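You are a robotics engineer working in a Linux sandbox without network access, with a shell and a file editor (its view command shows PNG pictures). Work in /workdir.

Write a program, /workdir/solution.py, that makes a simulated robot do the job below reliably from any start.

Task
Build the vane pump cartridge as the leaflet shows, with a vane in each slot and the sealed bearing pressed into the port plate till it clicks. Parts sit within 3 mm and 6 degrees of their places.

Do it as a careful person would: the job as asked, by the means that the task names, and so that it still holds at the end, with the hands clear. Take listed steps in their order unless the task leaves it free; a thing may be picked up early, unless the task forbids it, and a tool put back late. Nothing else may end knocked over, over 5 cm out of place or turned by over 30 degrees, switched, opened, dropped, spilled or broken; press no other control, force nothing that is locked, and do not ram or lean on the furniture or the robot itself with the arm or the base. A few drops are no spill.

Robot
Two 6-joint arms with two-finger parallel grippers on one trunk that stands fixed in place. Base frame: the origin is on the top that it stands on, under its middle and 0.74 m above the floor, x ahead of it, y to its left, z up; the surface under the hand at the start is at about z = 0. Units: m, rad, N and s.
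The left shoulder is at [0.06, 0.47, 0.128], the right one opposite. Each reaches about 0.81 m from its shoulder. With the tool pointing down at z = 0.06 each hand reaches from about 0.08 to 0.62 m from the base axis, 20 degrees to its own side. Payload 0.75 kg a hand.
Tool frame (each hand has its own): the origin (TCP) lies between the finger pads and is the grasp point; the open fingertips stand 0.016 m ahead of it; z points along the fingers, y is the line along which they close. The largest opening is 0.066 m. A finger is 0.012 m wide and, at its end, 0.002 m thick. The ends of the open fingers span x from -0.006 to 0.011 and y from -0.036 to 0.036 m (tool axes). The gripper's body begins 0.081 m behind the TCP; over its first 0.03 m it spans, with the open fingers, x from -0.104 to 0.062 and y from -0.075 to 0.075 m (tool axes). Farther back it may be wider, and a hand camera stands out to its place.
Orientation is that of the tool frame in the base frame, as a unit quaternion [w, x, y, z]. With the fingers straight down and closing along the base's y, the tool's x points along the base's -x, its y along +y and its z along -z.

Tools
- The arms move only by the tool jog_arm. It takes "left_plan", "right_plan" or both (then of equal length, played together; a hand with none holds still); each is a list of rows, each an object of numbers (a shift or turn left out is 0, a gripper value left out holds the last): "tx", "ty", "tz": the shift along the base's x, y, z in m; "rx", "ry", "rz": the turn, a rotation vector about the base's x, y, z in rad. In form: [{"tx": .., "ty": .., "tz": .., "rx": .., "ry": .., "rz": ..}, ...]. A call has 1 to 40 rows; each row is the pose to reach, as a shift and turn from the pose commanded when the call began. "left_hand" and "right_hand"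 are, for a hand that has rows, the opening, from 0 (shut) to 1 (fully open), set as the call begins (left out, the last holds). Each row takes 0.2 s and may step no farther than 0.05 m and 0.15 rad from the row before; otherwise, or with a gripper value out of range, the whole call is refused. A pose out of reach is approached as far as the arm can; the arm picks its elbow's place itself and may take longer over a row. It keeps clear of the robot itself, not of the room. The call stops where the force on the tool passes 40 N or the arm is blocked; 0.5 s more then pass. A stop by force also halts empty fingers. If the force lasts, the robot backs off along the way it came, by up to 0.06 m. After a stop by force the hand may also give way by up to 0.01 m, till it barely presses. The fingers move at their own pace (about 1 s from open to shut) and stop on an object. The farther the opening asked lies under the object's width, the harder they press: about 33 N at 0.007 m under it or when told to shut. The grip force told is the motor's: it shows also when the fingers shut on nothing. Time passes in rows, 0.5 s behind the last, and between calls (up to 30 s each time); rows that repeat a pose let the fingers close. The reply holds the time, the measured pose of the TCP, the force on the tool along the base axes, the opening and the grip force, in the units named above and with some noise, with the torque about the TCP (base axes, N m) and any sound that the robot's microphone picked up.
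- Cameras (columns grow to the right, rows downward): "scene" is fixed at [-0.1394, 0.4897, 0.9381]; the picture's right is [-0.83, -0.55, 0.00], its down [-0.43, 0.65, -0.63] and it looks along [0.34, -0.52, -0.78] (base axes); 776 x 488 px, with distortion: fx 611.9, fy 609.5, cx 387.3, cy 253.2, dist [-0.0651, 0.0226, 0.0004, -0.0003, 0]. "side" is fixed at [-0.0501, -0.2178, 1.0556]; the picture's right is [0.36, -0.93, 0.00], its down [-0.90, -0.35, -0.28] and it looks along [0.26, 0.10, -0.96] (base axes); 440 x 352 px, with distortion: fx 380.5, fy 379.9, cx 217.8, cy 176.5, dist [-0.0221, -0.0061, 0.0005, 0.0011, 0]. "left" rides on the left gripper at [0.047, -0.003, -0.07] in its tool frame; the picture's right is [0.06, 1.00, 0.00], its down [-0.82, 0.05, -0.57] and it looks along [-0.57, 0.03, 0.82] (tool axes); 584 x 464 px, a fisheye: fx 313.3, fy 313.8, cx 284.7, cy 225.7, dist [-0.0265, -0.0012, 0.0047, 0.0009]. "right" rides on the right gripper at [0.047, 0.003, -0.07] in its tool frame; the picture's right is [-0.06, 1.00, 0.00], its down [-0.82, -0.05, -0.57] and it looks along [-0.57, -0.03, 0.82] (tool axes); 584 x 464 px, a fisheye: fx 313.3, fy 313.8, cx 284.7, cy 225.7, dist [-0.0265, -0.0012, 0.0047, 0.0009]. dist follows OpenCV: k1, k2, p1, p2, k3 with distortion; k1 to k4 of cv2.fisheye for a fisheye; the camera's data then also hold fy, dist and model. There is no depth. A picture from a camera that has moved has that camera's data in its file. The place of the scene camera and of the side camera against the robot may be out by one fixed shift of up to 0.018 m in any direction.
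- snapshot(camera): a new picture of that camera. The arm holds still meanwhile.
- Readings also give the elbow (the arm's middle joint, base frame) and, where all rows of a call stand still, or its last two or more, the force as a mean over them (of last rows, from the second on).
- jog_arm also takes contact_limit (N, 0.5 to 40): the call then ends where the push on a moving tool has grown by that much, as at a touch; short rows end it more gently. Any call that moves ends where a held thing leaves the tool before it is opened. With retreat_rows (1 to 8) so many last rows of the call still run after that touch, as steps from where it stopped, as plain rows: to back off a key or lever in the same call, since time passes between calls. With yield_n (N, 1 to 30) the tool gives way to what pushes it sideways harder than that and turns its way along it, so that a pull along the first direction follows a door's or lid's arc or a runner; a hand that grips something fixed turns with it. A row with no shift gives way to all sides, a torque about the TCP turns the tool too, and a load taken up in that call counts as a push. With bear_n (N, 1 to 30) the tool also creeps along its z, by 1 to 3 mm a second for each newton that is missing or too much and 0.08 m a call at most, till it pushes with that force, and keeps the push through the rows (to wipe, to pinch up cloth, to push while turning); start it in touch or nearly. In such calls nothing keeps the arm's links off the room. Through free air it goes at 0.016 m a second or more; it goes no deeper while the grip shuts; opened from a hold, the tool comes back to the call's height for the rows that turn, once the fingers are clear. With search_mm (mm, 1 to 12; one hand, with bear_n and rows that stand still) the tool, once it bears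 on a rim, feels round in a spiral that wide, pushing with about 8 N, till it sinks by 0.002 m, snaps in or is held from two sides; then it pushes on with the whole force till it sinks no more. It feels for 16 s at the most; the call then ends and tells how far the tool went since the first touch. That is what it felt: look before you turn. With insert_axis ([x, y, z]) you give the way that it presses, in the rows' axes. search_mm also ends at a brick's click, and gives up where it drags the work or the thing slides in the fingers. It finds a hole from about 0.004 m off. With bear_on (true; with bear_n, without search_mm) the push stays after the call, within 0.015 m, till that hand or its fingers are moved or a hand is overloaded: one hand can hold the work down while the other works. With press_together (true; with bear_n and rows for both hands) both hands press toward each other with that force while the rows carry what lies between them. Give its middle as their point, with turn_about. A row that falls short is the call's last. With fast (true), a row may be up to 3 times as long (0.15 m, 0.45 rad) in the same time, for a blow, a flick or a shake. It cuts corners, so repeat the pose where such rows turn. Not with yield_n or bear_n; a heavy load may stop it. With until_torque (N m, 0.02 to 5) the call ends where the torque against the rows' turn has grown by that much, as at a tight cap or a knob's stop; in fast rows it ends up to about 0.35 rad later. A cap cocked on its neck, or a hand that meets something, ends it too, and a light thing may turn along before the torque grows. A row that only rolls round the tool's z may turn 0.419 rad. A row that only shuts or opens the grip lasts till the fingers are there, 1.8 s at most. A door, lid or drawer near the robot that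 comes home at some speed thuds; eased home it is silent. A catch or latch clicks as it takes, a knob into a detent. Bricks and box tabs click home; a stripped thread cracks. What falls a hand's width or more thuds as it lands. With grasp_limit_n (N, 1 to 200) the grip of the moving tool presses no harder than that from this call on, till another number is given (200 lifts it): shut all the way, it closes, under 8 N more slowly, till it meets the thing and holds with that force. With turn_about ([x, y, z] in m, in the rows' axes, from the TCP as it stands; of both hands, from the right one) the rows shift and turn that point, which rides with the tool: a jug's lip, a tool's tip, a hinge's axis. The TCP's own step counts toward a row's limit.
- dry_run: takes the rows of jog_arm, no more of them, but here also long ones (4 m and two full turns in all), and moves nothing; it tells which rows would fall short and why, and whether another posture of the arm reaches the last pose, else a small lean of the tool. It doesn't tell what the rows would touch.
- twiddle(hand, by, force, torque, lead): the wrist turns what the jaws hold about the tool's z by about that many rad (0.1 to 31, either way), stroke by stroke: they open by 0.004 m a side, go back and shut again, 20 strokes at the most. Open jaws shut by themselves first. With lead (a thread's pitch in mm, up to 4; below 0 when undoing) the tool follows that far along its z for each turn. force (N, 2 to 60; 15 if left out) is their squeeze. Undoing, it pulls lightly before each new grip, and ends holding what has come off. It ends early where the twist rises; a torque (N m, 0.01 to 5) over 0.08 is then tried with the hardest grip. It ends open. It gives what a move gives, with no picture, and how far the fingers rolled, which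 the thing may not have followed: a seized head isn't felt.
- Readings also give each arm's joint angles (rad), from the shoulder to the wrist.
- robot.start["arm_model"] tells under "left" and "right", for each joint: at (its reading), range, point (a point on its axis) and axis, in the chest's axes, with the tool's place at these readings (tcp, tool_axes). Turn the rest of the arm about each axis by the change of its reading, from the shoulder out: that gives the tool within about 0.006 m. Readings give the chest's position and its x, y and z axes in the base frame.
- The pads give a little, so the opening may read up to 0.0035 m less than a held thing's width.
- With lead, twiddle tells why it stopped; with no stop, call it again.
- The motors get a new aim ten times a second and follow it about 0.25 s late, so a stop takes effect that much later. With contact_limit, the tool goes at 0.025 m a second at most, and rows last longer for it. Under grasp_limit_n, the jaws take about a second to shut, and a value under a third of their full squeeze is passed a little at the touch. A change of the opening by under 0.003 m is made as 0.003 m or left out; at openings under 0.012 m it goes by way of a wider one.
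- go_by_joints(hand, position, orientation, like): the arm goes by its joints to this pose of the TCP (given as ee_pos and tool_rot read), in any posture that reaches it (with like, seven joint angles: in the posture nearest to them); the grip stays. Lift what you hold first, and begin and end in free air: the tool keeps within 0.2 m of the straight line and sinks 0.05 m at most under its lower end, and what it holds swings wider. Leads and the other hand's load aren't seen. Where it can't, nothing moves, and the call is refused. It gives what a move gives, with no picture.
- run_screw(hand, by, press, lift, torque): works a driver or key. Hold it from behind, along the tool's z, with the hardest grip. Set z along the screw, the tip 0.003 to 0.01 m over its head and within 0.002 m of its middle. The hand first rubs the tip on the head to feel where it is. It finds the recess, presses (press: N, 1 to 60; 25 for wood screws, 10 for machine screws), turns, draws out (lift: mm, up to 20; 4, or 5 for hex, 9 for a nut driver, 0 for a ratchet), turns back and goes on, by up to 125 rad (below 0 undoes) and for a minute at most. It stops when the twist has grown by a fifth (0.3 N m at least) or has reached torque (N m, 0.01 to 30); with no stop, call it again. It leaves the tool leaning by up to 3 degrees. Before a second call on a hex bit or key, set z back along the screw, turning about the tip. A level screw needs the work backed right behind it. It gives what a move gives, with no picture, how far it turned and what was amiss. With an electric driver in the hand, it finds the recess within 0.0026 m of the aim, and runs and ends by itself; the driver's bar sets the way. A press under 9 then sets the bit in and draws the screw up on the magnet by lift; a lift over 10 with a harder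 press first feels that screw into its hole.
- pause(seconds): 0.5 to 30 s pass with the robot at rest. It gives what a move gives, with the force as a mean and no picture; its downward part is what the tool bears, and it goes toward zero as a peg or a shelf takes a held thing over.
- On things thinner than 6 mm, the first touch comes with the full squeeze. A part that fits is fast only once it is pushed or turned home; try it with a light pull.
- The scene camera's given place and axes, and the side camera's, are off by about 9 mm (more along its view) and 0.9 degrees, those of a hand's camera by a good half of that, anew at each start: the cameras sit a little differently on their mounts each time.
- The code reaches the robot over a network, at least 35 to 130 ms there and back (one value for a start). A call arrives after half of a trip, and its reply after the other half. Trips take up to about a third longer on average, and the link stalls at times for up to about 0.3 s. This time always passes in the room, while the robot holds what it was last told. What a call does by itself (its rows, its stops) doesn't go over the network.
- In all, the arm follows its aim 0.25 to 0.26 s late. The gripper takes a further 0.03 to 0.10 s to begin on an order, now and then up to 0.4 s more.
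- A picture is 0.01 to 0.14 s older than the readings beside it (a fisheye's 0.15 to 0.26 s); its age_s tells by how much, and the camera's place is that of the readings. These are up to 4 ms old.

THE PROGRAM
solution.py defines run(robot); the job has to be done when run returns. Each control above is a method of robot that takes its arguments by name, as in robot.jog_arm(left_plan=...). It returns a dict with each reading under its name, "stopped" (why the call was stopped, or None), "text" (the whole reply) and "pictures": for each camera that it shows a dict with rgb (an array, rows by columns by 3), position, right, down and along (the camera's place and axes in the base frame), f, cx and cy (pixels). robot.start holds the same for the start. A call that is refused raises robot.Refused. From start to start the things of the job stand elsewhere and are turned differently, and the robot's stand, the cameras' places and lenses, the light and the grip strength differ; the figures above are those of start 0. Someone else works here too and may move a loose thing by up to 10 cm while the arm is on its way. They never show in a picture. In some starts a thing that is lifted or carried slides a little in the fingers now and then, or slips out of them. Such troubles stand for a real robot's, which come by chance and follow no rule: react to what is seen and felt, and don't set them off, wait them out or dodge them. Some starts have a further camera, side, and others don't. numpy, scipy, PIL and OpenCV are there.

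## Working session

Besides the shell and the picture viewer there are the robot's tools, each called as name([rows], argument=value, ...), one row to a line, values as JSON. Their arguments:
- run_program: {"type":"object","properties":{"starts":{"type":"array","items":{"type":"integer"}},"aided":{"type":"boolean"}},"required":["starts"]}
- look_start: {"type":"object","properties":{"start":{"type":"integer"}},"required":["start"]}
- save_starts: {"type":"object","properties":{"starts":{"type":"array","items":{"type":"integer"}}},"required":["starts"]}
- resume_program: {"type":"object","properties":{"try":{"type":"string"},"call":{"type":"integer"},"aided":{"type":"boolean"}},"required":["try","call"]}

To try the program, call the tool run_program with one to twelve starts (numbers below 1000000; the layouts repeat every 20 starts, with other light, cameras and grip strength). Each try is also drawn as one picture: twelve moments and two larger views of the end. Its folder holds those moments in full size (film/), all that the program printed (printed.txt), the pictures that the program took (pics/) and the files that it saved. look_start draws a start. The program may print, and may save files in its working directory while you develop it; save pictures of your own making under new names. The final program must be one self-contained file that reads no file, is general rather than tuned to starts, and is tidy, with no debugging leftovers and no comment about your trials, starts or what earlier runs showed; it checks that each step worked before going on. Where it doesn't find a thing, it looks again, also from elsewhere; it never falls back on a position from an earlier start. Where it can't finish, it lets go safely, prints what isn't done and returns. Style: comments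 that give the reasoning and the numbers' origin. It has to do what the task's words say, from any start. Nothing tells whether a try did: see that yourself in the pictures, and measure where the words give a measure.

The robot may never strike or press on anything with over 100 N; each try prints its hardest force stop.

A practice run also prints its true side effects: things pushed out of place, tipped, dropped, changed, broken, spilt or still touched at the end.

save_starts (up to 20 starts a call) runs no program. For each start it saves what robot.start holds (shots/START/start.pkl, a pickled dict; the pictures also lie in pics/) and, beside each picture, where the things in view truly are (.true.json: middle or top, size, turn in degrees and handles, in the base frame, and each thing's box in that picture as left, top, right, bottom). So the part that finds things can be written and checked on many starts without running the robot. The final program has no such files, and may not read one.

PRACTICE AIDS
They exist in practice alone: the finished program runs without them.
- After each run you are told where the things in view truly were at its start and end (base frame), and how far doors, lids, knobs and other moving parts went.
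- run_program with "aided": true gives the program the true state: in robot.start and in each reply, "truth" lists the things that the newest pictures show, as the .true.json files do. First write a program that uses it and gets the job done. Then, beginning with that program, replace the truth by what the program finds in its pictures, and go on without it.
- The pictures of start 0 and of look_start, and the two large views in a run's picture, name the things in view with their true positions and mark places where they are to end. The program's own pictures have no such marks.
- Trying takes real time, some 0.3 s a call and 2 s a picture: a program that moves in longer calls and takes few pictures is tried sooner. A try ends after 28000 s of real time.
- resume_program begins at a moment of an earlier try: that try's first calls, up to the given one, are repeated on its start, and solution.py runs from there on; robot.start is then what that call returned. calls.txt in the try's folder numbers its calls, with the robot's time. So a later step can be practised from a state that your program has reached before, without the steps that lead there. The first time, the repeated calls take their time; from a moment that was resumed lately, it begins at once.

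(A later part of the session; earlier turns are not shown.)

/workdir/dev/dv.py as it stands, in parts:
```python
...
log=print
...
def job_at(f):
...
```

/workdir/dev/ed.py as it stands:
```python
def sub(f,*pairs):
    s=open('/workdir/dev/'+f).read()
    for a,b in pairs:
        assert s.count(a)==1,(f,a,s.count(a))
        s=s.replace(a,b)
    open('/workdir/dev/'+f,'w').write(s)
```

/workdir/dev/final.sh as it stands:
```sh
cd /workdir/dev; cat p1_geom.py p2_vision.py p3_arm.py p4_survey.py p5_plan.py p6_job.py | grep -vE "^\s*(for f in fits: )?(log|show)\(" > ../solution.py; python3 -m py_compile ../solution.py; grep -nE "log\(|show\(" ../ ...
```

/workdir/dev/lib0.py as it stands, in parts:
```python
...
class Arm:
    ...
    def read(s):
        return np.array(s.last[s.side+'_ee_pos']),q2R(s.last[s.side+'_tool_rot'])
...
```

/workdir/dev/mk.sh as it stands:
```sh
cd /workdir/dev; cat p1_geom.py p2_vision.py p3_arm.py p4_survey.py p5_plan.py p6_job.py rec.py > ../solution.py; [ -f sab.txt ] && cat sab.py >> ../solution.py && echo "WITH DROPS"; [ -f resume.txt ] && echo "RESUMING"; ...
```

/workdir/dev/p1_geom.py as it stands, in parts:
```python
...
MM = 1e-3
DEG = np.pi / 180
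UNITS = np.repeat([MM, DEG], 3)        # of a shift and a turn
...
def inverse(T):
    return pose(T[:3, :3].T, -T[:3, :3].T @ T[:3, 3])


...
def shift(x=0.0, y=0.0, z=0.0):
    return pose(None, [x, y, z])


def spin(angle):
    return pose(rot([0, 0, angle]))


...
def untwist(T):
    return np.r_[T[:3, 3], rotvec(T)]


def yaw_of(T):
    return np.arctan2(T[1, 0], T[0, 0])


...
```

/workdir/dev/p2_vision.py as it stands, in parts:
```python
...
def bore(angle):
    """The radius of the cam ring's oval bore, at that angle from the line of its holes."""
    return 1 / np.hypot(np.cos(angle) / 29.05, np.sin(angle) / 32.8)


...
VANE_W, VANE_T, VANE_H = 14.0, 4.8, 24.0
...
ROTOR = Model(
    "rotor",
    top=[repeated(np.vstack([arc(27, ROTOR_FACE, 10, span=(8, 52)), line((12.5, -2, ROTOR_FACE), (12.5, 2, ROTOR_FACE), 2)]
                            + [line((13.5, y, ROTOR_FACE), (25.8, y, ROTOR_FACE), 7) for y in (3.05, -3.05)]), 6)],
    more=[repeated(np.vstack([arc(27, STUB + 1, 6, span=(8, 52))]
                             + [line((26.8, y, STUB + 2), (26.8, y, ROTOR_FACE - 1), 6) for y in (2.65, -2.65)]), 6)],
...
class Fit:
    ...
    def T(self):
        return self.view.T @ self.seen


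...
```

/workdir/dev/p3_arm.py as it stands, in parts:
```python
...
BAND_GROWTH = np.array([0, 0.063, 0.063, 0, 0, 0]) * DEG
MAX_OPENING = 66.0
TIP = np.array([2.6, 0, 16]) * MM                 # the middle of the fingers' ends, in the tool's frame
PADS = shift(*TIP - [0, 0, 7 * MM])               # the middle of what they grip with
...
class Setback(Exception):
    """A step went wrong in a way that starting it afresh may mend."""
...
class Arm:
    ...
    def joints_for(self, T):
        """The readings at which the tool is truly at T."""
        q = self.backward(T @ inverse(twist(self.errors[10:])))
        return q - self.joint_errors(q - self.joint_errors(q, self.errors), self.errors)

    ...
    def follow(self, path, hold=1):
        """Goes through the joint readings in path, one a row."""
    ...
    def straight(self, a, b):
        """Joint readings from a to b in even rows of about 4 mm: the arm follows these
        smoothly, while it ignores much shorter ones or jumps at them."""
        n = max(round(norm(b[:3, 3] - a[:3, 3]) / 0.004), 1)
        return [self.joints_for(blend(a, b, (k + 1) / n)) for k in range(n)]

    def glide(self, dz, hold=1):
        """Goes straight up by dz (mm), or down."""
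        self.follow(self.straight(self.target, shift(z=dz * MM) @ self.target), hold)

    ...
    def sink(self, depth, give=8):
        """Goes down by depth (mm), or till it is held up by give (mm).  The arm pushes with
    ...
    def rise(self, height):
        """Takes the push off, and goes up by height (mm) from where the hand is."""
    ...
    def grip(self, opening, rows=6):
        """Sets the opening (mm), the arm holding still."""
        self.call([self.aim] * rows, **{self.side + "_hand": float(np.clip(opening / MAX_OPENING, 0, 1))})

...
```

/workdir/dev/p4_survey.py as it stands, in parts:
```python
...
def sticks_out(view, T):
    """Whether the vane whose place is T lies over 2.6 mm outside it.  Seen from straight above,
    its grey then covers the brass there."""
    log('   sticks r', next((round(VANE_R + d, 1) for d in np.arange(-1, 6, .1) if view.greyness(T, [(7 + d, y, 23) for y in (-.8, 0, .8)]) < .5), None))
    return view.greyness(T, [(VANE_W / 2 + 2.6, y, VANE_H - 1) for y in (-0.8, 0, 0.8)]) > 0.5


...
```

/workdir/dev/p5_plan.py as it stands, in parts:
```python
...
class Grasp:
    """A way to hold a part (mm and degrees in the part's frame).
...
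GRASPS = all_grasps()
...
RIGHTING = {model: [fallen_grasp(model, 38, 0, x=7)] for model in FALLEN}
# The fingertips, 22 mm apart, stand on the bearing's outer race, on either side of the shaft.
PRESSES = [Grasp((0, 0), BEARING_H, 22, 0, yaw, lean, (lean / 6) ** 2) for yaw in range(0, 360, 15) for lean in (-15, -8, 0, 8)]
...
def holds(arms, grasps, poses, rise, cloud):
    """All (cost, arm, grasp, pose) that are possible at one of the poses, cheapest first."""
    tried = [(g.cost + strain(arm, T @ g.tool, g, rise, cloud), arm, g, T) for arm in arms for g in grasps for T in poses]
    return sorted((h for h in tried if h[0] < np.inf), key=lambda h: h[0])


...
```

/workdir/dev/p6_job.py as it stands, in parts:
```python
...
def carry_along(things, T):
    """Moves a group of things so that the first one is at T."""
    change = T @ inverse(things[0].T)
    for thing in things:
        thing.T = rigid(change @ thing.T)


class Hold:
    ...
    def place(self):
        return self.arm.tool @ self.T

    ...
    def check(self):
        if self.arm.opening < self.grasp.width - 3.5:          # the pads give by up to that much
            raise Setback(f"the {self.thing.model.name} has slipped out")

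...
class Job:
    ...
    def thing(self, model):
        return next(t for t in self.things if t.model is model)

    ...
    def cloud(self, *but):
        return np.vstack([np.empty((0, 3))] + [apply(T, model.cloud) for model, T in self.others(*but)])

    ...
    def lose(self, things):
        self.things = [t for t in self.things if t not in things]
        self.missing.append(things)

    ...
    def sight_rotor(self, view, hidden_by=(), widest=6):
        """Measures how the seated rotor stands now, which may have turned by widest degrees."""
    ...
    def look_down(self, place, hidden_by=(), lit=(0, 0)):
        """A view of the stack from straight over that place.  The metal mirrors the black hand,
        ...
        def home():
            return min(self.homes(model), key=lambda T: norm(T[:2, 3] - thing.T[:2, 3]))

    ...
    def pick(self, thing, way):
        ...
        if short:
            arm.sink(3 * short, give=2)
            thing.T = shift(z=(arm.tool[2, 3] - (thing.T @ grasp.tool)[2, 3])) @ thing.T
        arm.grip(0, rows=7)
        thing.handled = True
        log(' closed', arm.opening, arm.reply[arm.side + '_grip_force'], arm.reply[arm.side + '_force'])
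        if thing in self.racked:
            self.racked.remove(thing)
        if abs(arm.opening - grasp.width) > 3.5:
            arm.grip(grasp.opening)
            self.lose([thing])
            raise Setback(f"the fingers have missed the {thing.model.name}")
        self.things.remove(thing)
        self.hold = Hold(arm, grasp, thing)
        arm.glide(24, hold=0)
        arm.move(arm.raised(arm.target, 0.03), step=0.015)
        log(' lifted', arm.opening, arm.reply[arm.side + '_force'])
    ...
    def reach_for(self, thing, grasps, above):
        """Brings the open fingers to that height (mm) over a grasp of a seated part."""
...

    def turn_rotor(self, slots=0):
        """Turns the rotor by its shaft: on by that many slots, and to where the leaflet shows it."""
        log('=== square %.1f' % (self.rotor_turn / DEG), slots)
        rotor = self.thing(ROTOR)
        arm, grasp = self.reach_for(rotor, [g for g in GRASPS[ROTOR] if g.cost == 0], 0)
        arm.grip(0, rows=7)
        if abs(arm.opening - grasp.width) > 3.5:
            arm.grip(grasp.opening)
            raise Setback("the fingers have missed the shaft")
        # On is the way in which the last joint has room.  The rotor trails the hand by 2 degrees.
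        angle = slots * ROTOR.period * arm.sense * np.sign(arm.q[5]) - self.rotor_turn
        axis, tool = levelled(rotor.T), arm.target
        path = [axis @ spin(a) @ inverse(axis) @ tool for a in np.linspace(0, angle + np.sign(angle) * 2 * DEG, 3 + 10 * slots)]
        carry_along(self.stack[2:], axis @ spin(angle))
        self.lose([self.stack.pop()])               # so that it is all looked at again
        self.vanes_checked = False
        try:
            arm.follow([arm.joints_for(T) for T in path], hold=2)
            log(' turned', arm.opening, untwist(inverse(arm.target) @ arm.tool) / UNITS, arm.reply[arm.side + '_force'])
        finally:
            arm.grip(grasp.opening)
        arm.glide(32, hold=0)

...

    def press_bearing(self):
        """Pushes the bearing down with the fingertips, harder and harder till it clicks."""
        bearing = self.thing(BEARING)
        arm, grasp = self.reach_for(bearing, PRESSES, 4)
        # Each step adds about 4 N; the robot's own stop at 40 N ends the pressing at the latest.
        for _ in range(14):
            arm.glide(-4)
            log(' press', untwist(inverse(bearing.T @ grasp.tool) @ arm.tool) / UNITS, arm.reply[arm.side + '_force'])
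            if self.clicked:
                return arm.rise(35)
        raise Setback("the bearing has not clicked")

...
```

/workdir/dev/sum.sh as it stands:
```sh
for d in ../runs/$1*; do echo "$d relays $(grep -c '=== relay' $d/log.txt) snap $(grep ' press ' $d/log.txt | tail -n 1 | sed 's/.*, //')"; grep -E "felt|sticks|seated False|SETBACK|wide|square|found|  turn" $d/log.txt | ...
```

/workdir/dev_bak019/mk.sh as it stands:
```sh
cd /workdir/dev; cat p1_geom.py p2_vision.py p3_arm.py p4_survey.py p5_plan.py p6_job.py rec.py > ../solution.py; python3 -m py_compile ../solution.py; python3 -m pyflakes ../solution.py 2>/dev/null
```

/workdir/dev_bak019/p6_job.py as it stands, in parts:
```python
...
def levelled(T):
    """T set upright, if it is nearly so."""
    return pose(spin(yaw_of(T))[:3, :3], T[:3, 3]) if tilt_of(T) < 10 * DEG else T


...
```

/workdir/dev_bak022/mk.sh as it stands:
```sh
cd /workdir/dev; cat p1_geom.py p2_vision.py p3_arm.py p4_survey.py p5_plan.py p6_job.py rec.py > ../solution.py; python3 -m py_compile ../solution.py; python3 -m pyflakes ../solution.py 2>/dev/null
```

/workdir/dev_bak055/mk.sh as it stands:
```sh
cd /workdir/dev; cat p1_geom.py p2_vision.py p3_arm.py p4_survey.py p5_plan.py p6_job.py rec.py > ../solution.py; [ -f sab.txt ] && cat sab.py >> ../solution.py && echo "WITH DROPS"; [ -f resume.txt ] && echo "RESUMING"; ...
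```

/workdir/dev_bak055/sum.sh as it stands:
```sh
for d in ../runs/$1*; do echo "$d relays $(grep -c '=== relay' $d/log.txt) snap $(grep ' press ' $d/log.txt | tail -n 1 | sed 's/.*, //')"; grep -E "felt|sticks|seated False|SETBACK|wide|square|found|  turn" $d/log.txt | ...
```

```bash
cd /workdir/dev; PYTHONPATH=. python3 - <<'E'
from ed import sub
s=open('p6_job.py').read()
a=s.index("    def turn_rotor(self, slots=0):"); b=s.index("    def press_bearing(self):")
new='''    def turn_rotor(self):
        """Turns the rotor by its shaft to where the leaflet shows it."""
        log('=== square %.1f' % (self.rotor_turn / DEG))
        rotor = self.thing(ROTOR)
        arm, grasp = self.reach_for(rotor, [g for g in GRASPS[ROTOR] if g.cost == 0], 0)
        arm.grip(0, rows=7)
        if abs(arm.opening - grasp.width) > PAD_GIVE:
            arm.grip(grasp.opening)
            raise Setback("the fingers have missed the shaft")
        angle, axis, tool = -self.rotor_turn, levelled(rotor.T), arm.target
        # The rotor trails the hand by 2 degrees.
        path = [axis @ spin(a) @ inverse(axis) @ tool for a in np.linspace(0, angle + np.sign(angle) * 2 * DEG, 3)]
        carry_along(self.stack[2:], axis @ spin(angle))
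        self.lose([self.stack.pop()])               # so that it is all looked at again
        self.vanes_checked = False
        try:
            arm.follow([arm.joints_for(T) for T in path], hold=2)
            log(' turned', arm.opening, untwist(inverse(arm.target) @ arm.tool) / UNITS, arm.reply[arm.side + '_force'])
        finally:
            arm.grip(grasp.opening)
        arm.glide(32, hold=0)

    def draw_in(self, vane):
        """Draws a seated vane inwards by its top, on which the shut fingertips hold better than
        its foot does on the brass."""
        arm, grasp = self.reach_for(vane, STROKES, 4)
        log('=== stroke', arm.side, 'lean %.0f' % (np.arcsin(grasp.tool[2, 0]) / DEG))
        arm.sink(10, give=2)
        log(' pressed', (inverse(vane.T) @ arm.tool @ inverse(grasp.tool))[:3, 3] / MM, arm.reply[arm.side + '_force'])
        # Half of the 8 mm goes into the arm's give.
        arm.follow(arm.straight(arm.target, shift(*-8 * MM * vane.T[:3, 0]) @ arm.target))
        log(' drawn', (inverse(vane.T) @ arm.tool @ inverse(grasp.tool))[:3, 3] / MM, arm.reply[arm.side + '_force'])
        arm.rise(32)

    def check_vanes(self):
        """A vane may slip outwards as it drops home.  The ring's wall keeps four of them within
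        the task's 3 mm, but not the two on the long axis of its bore."""

        def is_out(vane):
            view = self.look_down(vane.T @ shift(8 * MM))
            self.sight_rotor(view, widest=24)
            return sticks_out(view, vane.T)

        for vane in self.stack[3:]:
            strokes = 0
            while bore(yaw_of(inverse(self.stack[0].T) @ vane.T)) > 31 and is_out(vane):
                if strokes == 3:
                    print("A vane still looks to be 1.5 mm or more outside its place.")
                    break
                self.draw_in(vane)
                strokes += 1
        self.vanes_checked = True

'''
s=s[:a]+new+s[b:]
s=s.replace("if self.arm.opening < self.grasp.width - 3.5:          # the pads give by up to that much","if self.arm.opening < self.grasp.width - PAD_GIVE:").replace("if abs(arm.opening - grasp.width) > 3.5:","if abs(arm.opening - grasp.width) > PAD_GIVE:")
open('p6_job.py','w').write(s)
sub('p3_arm.py',("MAX_OPENING = 66.0\n","MAX_OPENING, PAD_GIVE = 66.0, 3.5                 # mm; the opening may read that much under what is held\n"))
sub('p5_plan.py',("# The fingertips, 22 mm apart,","""# The shut fingertips stand on the outer half of a vane that is 2 to 3 mm outside its place.
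STROKES = [Grasp((3, 0), VANE_H, 0, 0, 180, lean, ((lean + 15) / 15) ** 2) for lean in range(-35, 21, 5)]
# The fingertips, 22 mm apart,"""))
sub('p4_survey.py',("lies over 2.6 mm outside it","lies over 1.5 mm outside it"),("[(VANE_W / 2 + 2.6, y,","[(VANE_W / 2 + 1.5, y,"))
E
grep -n "3\.5" p6_job.py
cat > t70.py <<'E'
from dv import *
import re
seen=set()
for d in sorted(glob.glob('/workdir/runs/0[345]*'))[::-1]:
    lay=int(d.split('start')[-1])%20
    if lay in seen: continue
    for f in sorted(glob.glob(d+'/state_*.pkl'),key=lambda f:-int(f.split('_')[-1][:-4])):
        try: job=job_at(f)
        except Exception as e: break
        if len(job.stack)==9 and not job.missing:
            out=[]
            for vane in job.stack[3:]:
                if bore(yaw_of(inverse(job.stack[0].T) @ vane.T)) > 31:
                    h=holds(job.arms,STROKES,[vane.T],35,job.cloud(vane))
                    out.append((len(h), h and (round(h[0][0],1),h[0][1].side,round(np.arcsin(h[0][2].tool[2,0])/DEG))))
            print(lay,os.path.basename(d),job.stack[0].T[:2,3],out); seen.add(lay); break
print(sorted(seen))
E
python3 t70.py
```

```text
5 058_start1005 [ 0.24 -0.1 ] [(15, (np.float64(3.7), 'right', -25)), (9, (np.float64(3.8), 'right', -25))]
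4 057_start1004 [0.28 0.05] [(16, (np.float64(3.7), 'right', -25)), (9, (np.float64(3.7), 'left', -25))]
3 057_start1003 [ 0.24 -0.  ] [(13, (np.float64(3.7), 'right', -25)), (13, (np.float64(3.7), 'left', -25))]
2 057_start1002 [0.29 0.05] [(15, (np.float64(3.7), 'right', -25)), (9, (np.float64(3.7), 'left', -25))]
1 057_start1001 [0.29 0.05] [(15, (np.float64(3.7), 'right', -25)), (9, (np.float64(3.7), 'left', -25))]
0 057_start1000 [ 0.24 -0.  ] [(13, (np.float64(3.7), 'right', -25)), (13, (np.float64(3.7), 'left', -25))]
6 054_start206 [0.28 0.05] [(16, (np.float64(3.7), 'right', -25)), (9, (np.float64(3.7), 'left', -25))]
16 053_start256 [0.29 0.15] [(12, (np.float64(3.7), 'left', -25)), (9, (np.float64(3.7), 'left', -25))]
13 052_start273 [0.24 0.05] [(16, (np.float64(3.7), 'right', -25)), (10, (np.float64(3.7), 'left', -25))]
14 052_start234 [0.28 0.05] [(15, (np.float64(3.7), 'right', -25)), (9, (np.float64(3.7), 'left', -25))]
18 052_start218 [0.3  0.15] [(12, (np.float64(3.7), 'left', -25)), (9, (np.float64(3.7), 'left', -25))]
10 052_start210 [0.28 0.05] [(15, (np.float64(3.7), 'right', -25)), (9, (np.float64(3.9), 'left', -25))]
7 051_start247 [0.29 0.05] [(14, (np.float64(3.7), 'right', -25)), (9, (np.float64(3.7), 'left', -25))]
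12 051_start212 [0.29 0.15] [(12, (np.float64(3.7), 'left', -25)), (9, (np.float64(3.7), 'left', -25))]
9 050_start269 [0.29 0.15] [(12, (np.float64(3.7), 'left', -25)), (9, (np.float64(3.7), 'left', -25))]
11 050_start251 [ 0.28 -0.05] [(9, (np.float64(3.7), 'right', -25)), (15, (np.float64(3.7), 'left', -25))]
17 050_start217 [0.29 0.15] [(12, (np.float64(3.7), 'left', -25)), (9, (np.float64(3.7), 'left', -25))]
8 041_start88 [0.29 0.05] [(9, (np.float64(3.2), 'left', -15)), (15, (np.float64(3.2), 'right', -15))]
[0, 1, 2, 3, 4, 5, 6, 7, 8, 9, 10, 11, 12, 13, 14, 16, 17, 18]
```

```bash
cd /workdir/dev; python3 - <<'E'
s=open('p6_job.py').read()
a=s.index("\n        def is_out(vane):"); b=s.index("        self.vanes_checked = True")
s=s[:a]+'''        for vane in [t for t in self.stack[3:] if bore(yaw_of(inverse(self.stack[0].T) @ t.T)) > 31]:
            for strokes in range(4):
                if strokes:
                    self.draw_in(vane)
                view = self.look_down(vane.T @ shift(8 * MM))
                self.sight_rotor(view, widest=24)
                if not sticks_out(view, vane.T):
                    break
            else:
                print("After three strokes, a vane still looks to be over 1.5 mm outside its place.")
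'''+s[b:]
open('p6_job.py','w').write(s)
E
sed -n '/def check_vanes/,/def press_bearing/p' p6_job.py; echo /workdir/runs/057_start1000/state_279.pkl > resume.txt; sh mk.sh
```

```text
    def check_vanes(self):
        """A vane may slip outwards as it drops home.  The ring's wall keeps four of them within
        the task's 3 mm, but not the two on the long axis of its bore."""
        for vane in [t for t in self.stack[3:] if bore(yaw_of(inverse(self.stack[0].T) @ t.T)) > 31]:
            for strokes in range(4):
                if strokes:
                    self.draw_in(vane)
                view = self.look_down(vane.T @ shift(8 * MM))
                self.sight_rotor(view, widest=24)
                if not sticks_out(view, vane.T):
                    break
            else:
                print("After three strokes, a vane still looks to be over 1.5 mm outside its place.")
        self.vanes_checked = True

    def press_bearing(self):
RESUMING
```

resume_program(try="057_start1000", call=279)

```text
start 1000: the program ran to its end; ended at 878 s after 118 calls; force stops 0; side effects: none; picture: runs/059_start1000/film.png
truly, at the start (base frame, m): cam ring middle [0.161, 0.188, 0.012], turned 87.0 degrees; slotted rotor middle [0.391, 0.188, 0.036], turned 44.0 degrees; carbon vane middle [0.204, -0.12, 0.016], turned -30.0 degrees; carbon vane middle [0.188, -0.148, 0.016], turned -30.0 degrees; carbon vane middle [0.172, -0.175, 0.016], turned -30.0 degrees; carbon vane middle [0.156, -0.203, 0.016], turned -30.0 degrees; carbon vane middle [0.14, -0.231, 0.016], turned -30.0 degrees; carbon vane middle [0.124, -0.258, 0.016], turned -30.0 degrees; port plate middle [0.358, -0.176, 0.01], turned 64.0 degrees; sealed bearing middle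 [0.343, -0.375, 0.005], turned -66.0 degrees; vane rack middle [0.164, -0.189, 0.006], turned -120.0 degrees; rotor block middle [0.27, 0.285, 0.008], turned -90.0 degrees; leaflet middle [0.565, -0.081, 0.133], turned -92.0 degrees
truly, at the end (base frame, m): cam ring middle [0.235, 0.0, 0.058], turned -90.0 degrees; slotted rotor middle [0.235, 0.0, 0.068], turned -149.0 degrees; carbon vane middle [0.234, 0.02, 0.058], turned -89.0 degrees; carbon vane middle [0.252, 0.01, 0.058], turned -148.0 degrees; carbon vane middle [0.217, 0.01, 0.058], turned -29.0 degrees; carbon vane middle [0.236, -0.02, 0.058], turned 92.0 degrees; carbon vane middle [0.253, -0.009, 0.058], turned 152.0 degrees; carbon vane middle [0.218, -0.01, 0.058], turned 32.0 degrees; port plate middle [0.235, 0.0, 0.08], turned 90.0 degrees; sealed bearing middle [0.235, 0.0, 0.09], turned 114.0 degrees; rotor block middle [0.27, 0.285, 0.008], turned -90.0 degrees; vane rack middle [0.162, -0.195, 0.006], turned -120.0 degrees
Done: all parts are seen in their seats, and the bearing has clicked home.
```

```bash
cd /workdir/dev; rm -f resume.txt; sh mk.sh; cut -c1-150 ../runs/059_start1000/log.txt | grep -E "sticks|stroke|pressed|drawn|rotor \[|SETB" | head -20
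```

```text
[3]   rotor ['0.93', '0.78', '0.84', '0.67', '0.63', '0.66', '0.69', '0.58', '0.59'] n 243 [-0.17  0.14 -0.09  0.37  0.04  0.67]
[3]    sticks r 19.9
[6]   rotor ['0.79', '0.68', '0.69', '0.57', '0.58', '0.57', '0.58', '0.52', '0.51'] n 248 [ 0.24  0.1  -0.1  -0.3  -0.03 -0.24]
[6]    sticks r 22.4
[20] === stroke left lean -25
[22]  pressed [-1.8  -1.41  0.3 ] [-1.3, 3.2, 8.3]
[23]  drawn [-7.8  -2.93  0.33] [-2.1, 9.9, 4.1]
[27]   rotor ['0.91', '0.90', '0.72', '0.62', '0.69', '0.66', '0.69', '0.61', '0.63'] n 244 [ 0.51 -0.17 -0.01 -0.54 -0.83 -1.33]
[27]    sticks r 19.3
```

run_program(starts=[1006,1007,1008,1009,1010,1011])

```text
start 1006: the program ran to its end; ended at 884 s after 403 calls; force stops 0; side effects: none; picture: runs/060_start1006/film.png
truly, at the start (base frame, m): cam ring middle [0.158, 0.119, 0.012], turned -27.0 degrees; slotted rotor middle [0.397, 0.204, 0.036], turned 27.0 degrees; carbon vane middle [0.167, -0.051, 0.016], turned -13.0 degrees; carbon vane middle [0.16, -0.082, 0.016], turned -13.0 degrees; carbon vane middle [0.153, -0.113, 0.016], turned -13.0 degrees; carbon vane middle [0.145, -0.144, 0.016], turned -13.0 degrees; carbon vane middle [0.138, -0.176, 0.016], turned -13.0 degrees; carbon vane middle [0.13, -0.207, 0.016], turned -13.0 degrees; port plate middle [0.376, -0.136, 0.01], turned -17.0 degrees; sealed bearing middle [0.416, 0.06, 0.005], turned -137.0 degrees; vane rack middle [0.149, -0.129, 0.006], turned -103.0 degrees; leaflet middle [0.605, 0.182, 0.133], turned -75.0 degrees; rotor block middle [0.32, 0.335, 0.008], turned -90.0 degrees
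truly, at the end (base frame, m): cam ring middle [0.285, 0.05, 0.058], turned -90.0 degrees; slotted rotor middle [0.285, 0.05, 0.068], turned 28.0 degrees; port plate middle [0.285, 0.05, 0.08], turned -90.0 degrees; sealed bearing middle [0.285, 0.05, 0.09], turned 176.0 degrees; rotor block middle [0.32, 0.335, 0.008], turned -90.0 degrees; leaflet middle [0.605, 0.182, 0.133], turned -75.0 degrees
Setback: the bearing is not where it was
Done: all parts are seen in their seats, and the bearing has clicked home.

start 1007: the program ran to its end; ended at 948 s after 424 calls; force stops 0; side effects: none; picture: runs/060_start1007/film.png
truly, at the start (base frame, m): cam ring middle [0.19, 0.19, 0.012], turned 144.0 degrees; slotted rotor middle [0.444, 0.127, 0.036], turned 44.0 degrees; carbon vane middle [0.151, -0.04, 0.016], turned -22.0 degrees; carbon vane middle [0.139, -0.07, 0.016], turned -22.0 degrees; carbon vane middle [0.127, -0.1, 0.016], turned -22.0 degrees; carbon vane middle [0.115, -0.129, 0.016], turned -22.0 degrees; carbon vane middle [0.103, -0.159, 0.016], turned -22.0 degrees; carbon vane middle [0.091, -0.189, 0.016], turned -22.0 degrees; port plate middle [0.418, -0.086, 0.01], turned -44.0 degrees; sealed bearing middle [0.529, -0.16, 0.005], turned -42.0 degrees; vane rack middle [0.121, -0.115, 0.006], turned -112.0 degrees; leaflet middle [0.61, 0.117, 0.133], turned -90.0 degrees; rotor block middle [0.32, 0.335, 0.008], turned -90.0 degrees
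truly, at the end (base frame, m): cam ring middle [0.285, 0.05, 0.058], turned -90.0 degrees; slotted rotor middle [0.285, 0.05, 0.068], turned -151.0 degrees; port plate middle [0.285, 0.05, 0.08], turned -90.0 degrees; sealed bearing middle [0.285, 0.05, 0.09], turned 56.0 degrees; rotor block middle [0.32, 0.335, 0.008], turned -90.0 degrees
Setback: the cam ring is not where it was
Done: all parts are seen in their seats, and the bearing has clicked home.

start 1008: the program ran to its end; ended at 1042 s after 459 calls; force stops 0; side effects: none; picture: runs/060_start1008/film.png
truly, at the start (base frame, m): cam ring middle [0.321, 0.216, 0.012], turned -126.0 degrees; slotted rotor middle [0.384, 0.08, 0.033], turned 44.0 degrees; carbon vane middle [0.282, -0.135, 0.016], turned 0.0 degrees; carbon vane middle [0.282, -0.167, 0.016], turned 0.0 degrees; carbon vane middle [0.282, -0.199, 0.016], turned 0.0 degrees; carbon vane middle [0.282, -0.231, 0.016], turned 0.0 degrees; carbon vane middle [0.281, -0.263, 0.016], turned 0.0 degrees; carbon vane middle [0.281, -0.295, 0.016], turned 0.0 degrees; port plate middle [0.397, -0.102, 0.01], turned 116.0 degrees; sealed bearing middle [0.152, -0.19, 0.005], turned -103.0 degrees; vane rack middle [0.282, -0.215, 0.006], turned -90.0 degrees; leaflet middle [0.595, 0.017, 0.133], turned -93.0 degrees; rotor block middle [0.32, 0.335, 0.008], turned -90.0 degrees
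truly, at the end (base frame, m): cam ring middle [0.285, 0.05, 0.058], turned 90.0 degrees; slotted rotor middle [0.285, 0.05, 0.068], turned -90.0 degrees; carbon vane middle [0.268, 0.06, 0.058], turned -31.0 degrees; port plate middle [0.285, 0.05, 0.08], turned 90.0 degrees; sealed bearing middle [0.285, 0.05, 0.09], turned 153.0 degrees; rotor block middle [0.32, 0.335, 0.008], turned -90.0 degrees; vane rack middle [0.277, -0.221, 0.006], turned -91.0 degrees
Done: all parts are seen in their seats, and the bearing has clicked home.

start 1009: the program ran to its end; ended at 919 s after 412 calls; force stops 0; side effects: none; picture: runs/060_start1009/film.png
truly, at the start (base frame, m): cam ring middle [0.438, 0.168, 0.012], turned -129.0 degrees; slotted rotor middle [0.427, 0.381, 0.036], turned -8.0 degrees; carbon vane middle [0.28, 0.007, 0.016], turned -13.0 degrees; carbon vane middle [0.273, -0.024, 0.016], turned -13.0 degrees; carbon vane middle [0.265, -0.055, 0.016], turned -13.0 degrees; carbon vane middle [0.258, -0.087, 0.016], turned -13.0 degrees; carbon vane middle [0.251, -0.118, 0.016], turned -13.0 degrees; carbon vane middle [0.243, -0.149, 0.016], turned -13.0 degrees; port plate middle [0.425, -0.172, 0.01], turned 7.0 degrees; sealed bearing middle [0.408, 0.027, 0.005], turned -112.0 degrees; vane rack middle [0.262, -0.071, 0.006], turned -103.0 degrees; rotor block middle [0.32, 0.435, 0.008], turned -90.0 degrees; leaflet middle [0.671, 0.196, 0.133], turned -86.0 degrees
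truly, at the end (base frame, m): cam ring middle [0.285, 0.15, 0.058], turned 90.0 degrees; slotted rotor middle [0.285, 0.15, 0.068], turned 30.0 degrees; port plate middle [0.285, 0.15, 0.08], turned -90.0 degrees; sealed bearing middle [0.285, 0.15, 0.09], turned 170.0 degrees; rotor block middle [0.32, 0.435, 0.008], turned -90.0 degrees
Setback: the cam ring is not where it was
Done: all parts are seen in their seats, and the bearing has clicked home.

start 1010: the program ran to its end; ended at 1040 s after 468 calls; force stops 0; side effects: none; picture: runs/060_start1010/film.png
truly, at the start (base frame, m): cam ring middle [0.388, 0.205, 0.012], turned 62.0 degrees; slotted rotor middle [0.157, 0.076, 0.036], turned -25.0 degrees; carbon vane middle [0.236, -0.087, 0.016], turned -11.0 degrees; carbon vane middle [0.231, -0.118, 0.016], turned -11.0 degrees; carbon vane middle [0.225, -0.149, 0.016], turned -11.0 degrees; carbon vane middle [0.219, -0.181, 0.016], turned -11.0 degrees; carbon vane middle [0.213, -0.212, 0.016], turned -11.0 degrees; carbon vane middle [0.207, -0.244, 0.016], turned -11.0 degrees; port plate middle [0.107, -0.105, 0.01], turned -131.0 degrees; sealed bearing middle [0.274, -0.357, 0.005], turned 76.0 degrees; vane rack middle [0.222, -0.165, 0.006], turned -101.0 degrees; rotor block middle [0.32, 0.335, 0.008], turned -90.0 degrees; leaflet middle [0.649, -0.042, 0.133], turned -85.0 degrees
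truly, at the end (base frame, m): cam ring middle [0.285, 0.05, 0.058], turned 90.0 degrees; slotted rotor middle [0.285, 0.05, 0.068], turned 151.0 degrees; port plate middle [0.285, 0.05, 0.08], turned 90.0 degrees; sealed bearing middle [0.285, 0.05, 0.09], turned -99.0 degrees; rotor block middle [0.32, 0.335, 0.008], turned -90.0 degrees; vane rack middle [0.22, -0.173, 0.006], turned -101.0 degrees
Setback: the bearing is not where it was
Done: all parts are seen in their seats, and the bearing has clicked home.

start 1011: the program ran to its end; ended at 885 s after 392 calls; force stops 0; side effects: none; picture: runs/060_start1011/film.png
truly, at the start (base frame, m): cam ring middle [0.383, 0.094, 0.012], turned 26.0 degrees; slotted rotor middle [0.375, -0.072, 0.036], turned -102.0 degrees; carbon vane middle [0.175, -0.094, 0.016], turned 25.0 degrees; carbon vane middle [0.189, -0.123, 0.016], turned 25.0 degrees; carbon vane middle [0.202, -0.152, 0.016], turned 25.0 degrees; carbon vane middle [0.215, -0.182, 0.016], turned 25.0 degrees; carbon vane middle [0.229, -0.211, 0.016], turned 25.0 degrees; carbon vane middle [0.242, -0.24, 0.016], turned 25.0 degrees; port plate middle [0.056, -0.132, 0.01], turned -171.0 degrees; sealed bearing middle [0.312, -0.234, 0.005], turned 68.0 degrees; vane rack middle [0.209, -0.167, 0.006], turned -65.0 degrees; rotor block middle [0.32, 0.235, 0.008], turned -90.0 degrees; leaflet middle [0.595, 0.001, 0.133], turned -78.0 degrees
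truly, at the end (base frame, m): cam ring middle [0.285, -0.05, 0.058], turned 90.0 degrees; slotted rotor middle [0.285, -0.05, 0.068], turned 89.0 degrees; carbon vane middle [0.285, -0.03, 0.058], turned -91.0 degrees; carbon vane middle [0.302, -0.041, 0.058], turned -151.0 degrees; carbon vane middle [0.268, -0.06, 0.058], turned -151.0 degrees; carbon vane middle [0.268, -0.04, 0.058], turned 149.0 degrees; port plate middle [0.285, -0.05, 0.08], turned -90.0 degrees; sealed bearing middle [0.285, -0.05, 0.09], turned -111.0 degrees; rotor block middle [0.32, 0.235, 0.008], turned -90.0 degrees; vane rack middle [0.207, -0.169, 0.006], turned -65.0 degrees
Setback: the port plate is not where it was
Done: all parts are seen in their seats, and the bearing has clicked home.
```

```bash
cd /workdir/dev; sh sum.sh 060; grep -h -A2 "=== stroke" ../runs/060*/log.txt | cut -c1-100
```

```text
../runs/060_start1006 relays 1 snap 28.3]
[308]    sticks r 19.7
[311]    sticks r 20.3
[347] === SETBACK the bearing is not where it was
[355] === found bearing [13.95 14.   10.  ] merit 1.57 [402.16 -11.71  -5.     1.33   0.77  -0.01]
../runs/060_start1007 relays 1 snap 25.1]
[48] === SETBACK the cam ring is not where it was
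[56] === found cam ring [41.98 42.   24.  ] merit 1.55 [214.27 279.89  -1.29   0.26  -0.45  55.51]
[107]   wide 0.65 0.49
[318]    sticks r 19.3
[321]    sticks r 21.9
[335]    sticks r 19.2
../runs/060_start1008 relays 4 snap 24.1]
[374]    sticks r 19.8
[377]    sticks r 19.5
../runs/060_start1009 relays 1 snap 28.0]
[57] === found rotor [26.8  26.98 38.  ] merit 1.45 [430.47 381.35   0.4    1.3    0.46  -7.49]
[62] === SETBACK the cam ring is not where it was
[70] === found cam ring [41.98 42.   24.  ] merit 1.20 [515.58 145.06   1.01  -0.98  -1.1  142.2 ]
[306]    sticks r 19.4
[309]    sticks r 19.8
../runs/060_start1010 relays 4 snap 38.3]
[204]  felt [-2.14 -0.93 10.8  -2.47  1.3  -0.87]
[362]    sticks r 19.6
[365]    sticks r 19.9
[404] === SETBACK the bearing is not where it was
[412] === found bearing [13.95 14.   10.  ] merit 1.57 [ 250.86 -400.56   -5.11    0.91    0.05   -0.  ]
../runs/060_start1011 relays 0 snap 28.1]
[51] === found port plate [41.98 42.   19.  ] merit 1.49 [  55.4  -132.82   -0.32    0.34    0.01   98.28]
[227]  felt [-1.79  0.07 11.    2.36  1.62  0.41]
[294]    sticks r 19.8
[297]    sticks r 19.7
[302] === SETBACK the port plate is not where it was
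[311] === found port plate [41.98 42.   19.  ] merit 1.53 [  91.53 -180.3    -0.14    1.84   -0.27  100.87]
[326]   wide 0.55 0.56
[328]   wide 0.53 0.53
[330]   wide 0.54 0.54
[332]   wide 0.55 0.55
[334]   wide 0.50 0.52
[328] === stroke left lean -25
[329]   sink 5.0 lag 1.2 [ 0.64 -0.28] [1.8, -0.7, 6.1]
[330]   sink 3.8 lag 4.7 [ 1.1  -1.64] [0.2, -0.2, 9.2]
```

run_program(starts=[1012,1013,1014,1015,1016,1017])

```text
start 1012: the program ran to its end; ended at 1004 s after 418 calls; force stops 0; side effects: none; picture: runs/061_start1012/film.png
truly, at the start (base frame, m): cam ring middle [0.221, 0.312, 0.012], turned 158.0 degrees; slotted rotor middle [0.139, 0.098, 0.036], turned 123.0 degrees; carbon vane middle [0.359, -0.039, 0.016], turned -25.0 degrees; carbon vane middle [0.346, -0.068, 0.016], turned -25.0 degrees; carbon vane middle [0.332, -0.097, 0.016], turned -25.0 degrees; carbon vane middle [0.319, -0.126, 0.016], turned -25.0 degrees; carbon vane middle [0.305, -0.155, 0.016], turned -25.0 degrees; carbon vane middle [0.292, -0.184, 0.016], turned -25.0 degrees; port plate middle [0.42, 0.048, 0.01], turned -178.0 degrees; sealed bearing middle [0.211, -0.023, 0.005], turned 91.0 degrees; vane rack middle [0.326, -0.111, 0.006], turned -115.0 degrees; leaflet middle [0.617, 0.087, 0.133], turned -82.0 degrees; rotor block middle [0.32, 0.435, 0.008], turned -90.0 degrees
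truly, at the end (base frame, m): cam ring middle [0.285, 0.15, 0.058], turned -90.0 degrees; slotted rotor middle [0.285, 0.15, 0.068], turned 92.0 degrees; port plate middle [0.285, 0.15, 0.08], turned -90.0 degrees; sealed bearing middle [0.285, 0.15, 0.09], turned 94.0 degrees; rotor block middle [0.32, 0.435, 0.008], turned -90.0 degrees; vane rack middle [0.324, -0.11, 0.006], turned -115.0 degrees
Setback: stopped in row 1 (left hand): the held thing left the tool; the commanded pose is now the measured one
Setback: stopped in row 1 (left hand): the held thing left the tool; the commanded pose is now the measured one
Done: all parts are seen in their seats, and the bearing has clicked home.

start 1013: the program ran to its end; ended at 795 s after 363 calls; force stops 0; side effects: none; picture: runs/061_start1013/film.png
truly, at the start (base frame, m): cam ring middle [0.05, 0.214, 0.012], turned 153.0 degrees; slotted rotor middle [0.285, 0.34, 0.033], turned 176.0 degrees; carbon vane middle [0.073, -0.085, 0.016], turned 22.0 degrees; carbon vane middle [0.085, -0.115, 0.016], turned 22.0 degrees; carbon vane middle [0.097, -0.144, 0.016], turned 22.0 degrees; carbon vane middle [0.108, -0.174, 0.016], turned 22.0 degrees; carbon vane middle [0.12, -0.204, 0.016], turned 22.0 degrees; carbon vane middle [0.132, -0.233, 0.016], turned 22.0 degrees; port plate middle [0.377, 0.037, 0.01], turned -81.0 degrees; sealed bearing middle [0.35, -0.086, 0.005], turned 86.0 degrees; vane rack middle [0.102, -0.159, 0.006], turned -68.0 degrees; rotor block middle [0.305, 0.255, 0.008], turned -100.0 degrees; leaflet middle [0.622, 0.119, 0.133], turned -89.0 degrees
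truly, at the end (base frame, m): cam ring middle [0.235, 0.05, 0.058], turned -90.0 degrees; slotted rotor middle [0.235, 0.05, 0.068], turned 152.0 degrees; port plate middle [0.235, 0.05, 0.08], turned -90.0 degrees; sealed bearing middle [0.235, 0.05, 0.09], turned -143.0 degrees; rotor block middle [0.305, 0.255, 0.008], turned -100.0 degrees
Done: all parts are seen in their seats, and the bearing has clicked home.

start 1014: the program ran to its end; ended at 861 s after 388 calls; force stops 0; side effects: none; picture: runs/061_start1014/film.png
truly, at the start (base frame, m): cam ring middle [0.422, 0.156, 0.012], turned -159.0 degrees; slotted rotor middle [0.224, 0.258, 0.036], turned -172.0 degrees; carbon vane middle [0.108, -0.037, 0.016], turned 26.0 degrees; carbon vane middle [0.122, -0.066, 0.016], turned 26.0 degrees; carbon vane middle [0.136, -0.095, 0.016], turned 26.0 degrees; carbon vane middle [0.15, -0.124, 0.016], turned 26.0 degrees; carbon vane middle [0.164, -0.152, 0.016], turned 26.0 degrees; carbon vane middle [0.178, -0.181, 0.016], turned 26.0 degrees; port plate middle [0.385, -0.084, 0.01], turned -85.0 degrees; sealed bearing middle [0.289, -0.29, 0.005], turned 79.0 degrees; vane rack middle [0.143, -0.109, 0.006], turned -64.0 degrees; leaflet middle [0.63, 0.134, 0.133], turned -80.0 degrees; rotor block middle [0.32, 0.335, 0.008], turned -90.0 degrees
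truly, at the end (base frame, m): cam ring middle [0.285, 0.05, 0.058], turned 90.0 degrees; slotted rotor middle [0.285, 0.05, 0.068], turned -30.0 degrees; port plate middle [0.285, 0.05, 0.08], turned -90.0 degrees; sealed bearing middle [0.285, 0.05, 0.09], turned 63.0 degrees; rotor block middle [0.32, 0.335, 0.008], turned -90.0 degrees
Done: all parts are seen in their seats, and the bearing has clicked home.

start 1015: the program ran to its end; ended at 993 s after 430 calls; force stops 0; side effects: none; picture: runs/061_start1015/film.png
truly, at the start (base frame, m): cam ring middle [0.388, 0.197, 0.012], turned 82.0 degrees; slotted rotor middle [0.193, 0.257, 0.036], turned 121.0 degrees; carbon vane middle [0.184, -0.084, 0.016], turned 16.0 degrees; carbon vane middle [0.193, -0.115, 0.016], turned 16.0 degrees; carbon vane middle [0.201, -0.146, 0.016], turned 16.0 degrees; carbon vane middle [0.21, -0.176, 0.016], turned 16.0 degrees; carbon vane middle [0.219, -0.207, 0.016], turned 16.0 degrees; carbon vane middle [0.228, -0.238, 0.016], turned 16.0 degrees; port plate middle [0.379, -0.002, 0.01], turned -159.0 degrees; sealed bearing middle [0.325, -0.089, 0.005], turned 108.0 degrees; vane rack middle [0.206, -0.161, 0.006], turned -74.0 degrees; leaflet middle [0.601, 0.098, 0.133], turned -83.0 degrees; rotor block middle [0.27, 0.385, 0.008], turned -90.0 degrees
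truly, at the end (base frame, m): cam ring middle [0.235, 0.1, 0.058], turned -90.0 degrees; slotted rotor middle [0.235, 0.1, 0.068], turned 89.0 degrees; port plate middle [0.235, 0.1, 0.08], turned -90.0 degrees; sealed bearing middle [0.235, 0.1, 0.09], turned -56.0 degrees; rotor block middle [0.27, 0.385, 0.008], turned -90.0 degrees; vane rack middle [0.204, -0.167, 0.006], turned -75.0 degrees
Done: all parts are seen in their seats, and the bearing has clicked home.

start 1016: the program ran to its end; ended at 857 s after 368 calls; force stops 0; side effects: none; picture: runs/061_start1016/film.png
truly, at the start (base frame, m): cam ring middle [0.15, 0.052, 0.012], turned -90.0 degrees; slotted rotor middle [0.442, 0.298, 0.036], turned 55.0 degrees; carbon vane middle [0.291, -0.001, 0.016], turned -17.0 degrees; carbon vane middle [0.282, -0.032, 0.016], turned -17.0 degrees; carbon vane middle [0.273, -0.062, 0.016], turned -17.0 degrees; carbon vane middle [0.263, -0.093, 0.016], turned -17.0 degrees; carbon vane middle [0.254, -0.124, 0.016], turned -17.0 degrees; carbon vane middle [0.245, -0.154, 0.016], turned -17.0 degrees; port plate middle [0.41, -0.117, 0.01], turned 8.0 degrees; sealed bearing middle [0.442, 0.015, 0.005], turned -137.0 degrees; vane rack middle [0.268, -0.078, 0.006], turned -107.0 degrees; leaflet middle [0.626, 0.023, 0.133], turned -88.0 degrees; rotor block middle [0.32, 0.435, 0.008], turned -90.0 degrees
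truly, at the end (base frame, m): cam ring middle [0.285, 0.15, 0.058], turned 90.0 degrees; slotted rotor middle [0.285, 0.15, 0.068], turned 90.0 degrees; port plate middle [0.285, 0.15, 0.08], turned 90.0 degrees; sealed bearing middle [0.285, 0.15, 0.09], turned -138.0 degrees; rotor block middle [0.32, 0.435, 0.008], turned -90.0 degrees
Done: all parts are seen in their seats, and the bearing has clicked home.

start 1017: the program ran to its end; ended at 858 s after 396 calls; force stops 0; side effects: none; picture: runs/061_start1017/film.png
truly, at the start (base frame, m): cam ring middle [0.327, 0.306, 0.012], turned 73.0 degrees; slotted rotor middle [0.162, 0.104, 0.036], turned -32.0 degrees; carbon vane middle [0.346, -0.029, 0.016], turned -20.0 degrees; carbon vane middle [0.335, -0.059, 0.016], turned -20.0 degrees; carbon vane middle [0.324, -0.089, 0.016], turned -20.0 degrees; carbon vane middle [0.313, -0.119, 0.016], turned -20.0 degrees; carbon vane middle [0.302, -0.149, 0.016], turned -20.0 degrees; carbon vane middle [0.291, -0.179, 0.016], turned -20.0 degrees; port plate middle [0.447, 0.313, 0.01], turned 100.0 degrees; sealed bearing middle [0.119, 0.033, 0.005], turned -22.0 degrees; vane rack middle [0.318, -0.104, 0.006], turned -110.0 degrees; rotor block middle [0.32, 0.435, 0.008], turned -90.0 degrees; leaflet middle [0.631, 0.269, 0.133], turned -95.0 degrees
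truly, at the end (base frame, m): cam ring middle [0.285, 0.15, 0.058], turned 90.0 degrees; slotted rotor middle [0.285, 0.15, 0.068], turned 151.0 degrees; carbon vane middle [0.267, 0.159, 0.058], turned -28.0 degrees; carbon vane middle [0.268, 0.14, 0.058], turned 31.0 degrees; carbon vane middle [0.302, 0.16, 0.058], turned -149.0 degrees; carbon vane middle [0.285, 0.169, 0.058], turned 92.0 degrees; carbon vane middle [0.285, 0.13, 0.058], turned 91.0 degrees; port plate middle [0.285, 0.15, 0.08], turned -90.0 degrees; sealed bearing middle [0.285, 0.15, 0.09], turned -35.0 degrees; rotor block middle [0.32, 0.435, 0.008], turned -90.0 degrees; leaflet middle [0.631, 0.269, 0.133], turned -95.0 degrees
Done: all parts are seen in their seats, and the bearing has clicked home.
```

```bash
cd /workdir/dev; sh sum.sh 061
```

```text
../runs/061_start1012 relays 1 snap 25.7]
[56] === SETBACK stopped in row 1 (left hand): the held thing left the tool; the commanded pose is now the mea
[65] === found cam ring [41.98 42.   24.  ] merit 1.71 [223.38 312.6   -1.53  -0.28   1.29  67.19]
[114] === SETBACK stopped in row 1 (left hand): the held thing left the tool; the commanded pose is now the me
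[123] === found rotor [26.8  26.98 38.  ] merit 1.28 [142.04  99.23  -2.67  -1.24   0.37   4.32]
[225]  felt [-0.2   1.03  9.56  1.33 -0.27 -0.18]
[343]    sticks r 20.3
[346]    sticks r 19.8
../runs/061_start1013 relays 1 snap 26.2]
[286]    sticks r 19.9
[289]    sticks r 19.5
../runs/061_start1014 relays 2 snap 24.0]
[306]    sticks r 19.7
[309]    sticks r 19.5
../runs/061_start1015 relays 3 snap 31.7]
[357]    sticks r 19.9
[360]    sticks r 19.7
../runs/061_start1016 relays 0 snap 20.5]
[57] === found rotor [26.8  26.98 38.  ] merit 1.26 [441.35 296.3   -1.52   0.1    0.21  -5.31]
[291]    sticks r 19.5
[294]    sticks r 19.9
../runs/061_start1017 relays 1 snap 36.1]
[122]  felt [-2.29  0.59 11.39 -0.33  1.34  0.6 ]
[233]  felt [-0.85  0.28 12.87  1.35  0.68 -0.24]
[294] === square 2.7
[305]  turned 11.5 [-0.08  0.6  -0.21 -0.08  0.07 -0.24] [3.8, -5.3, 7.4]
[313]    sticks r 20.6
[316]    sticks r 20.1
```

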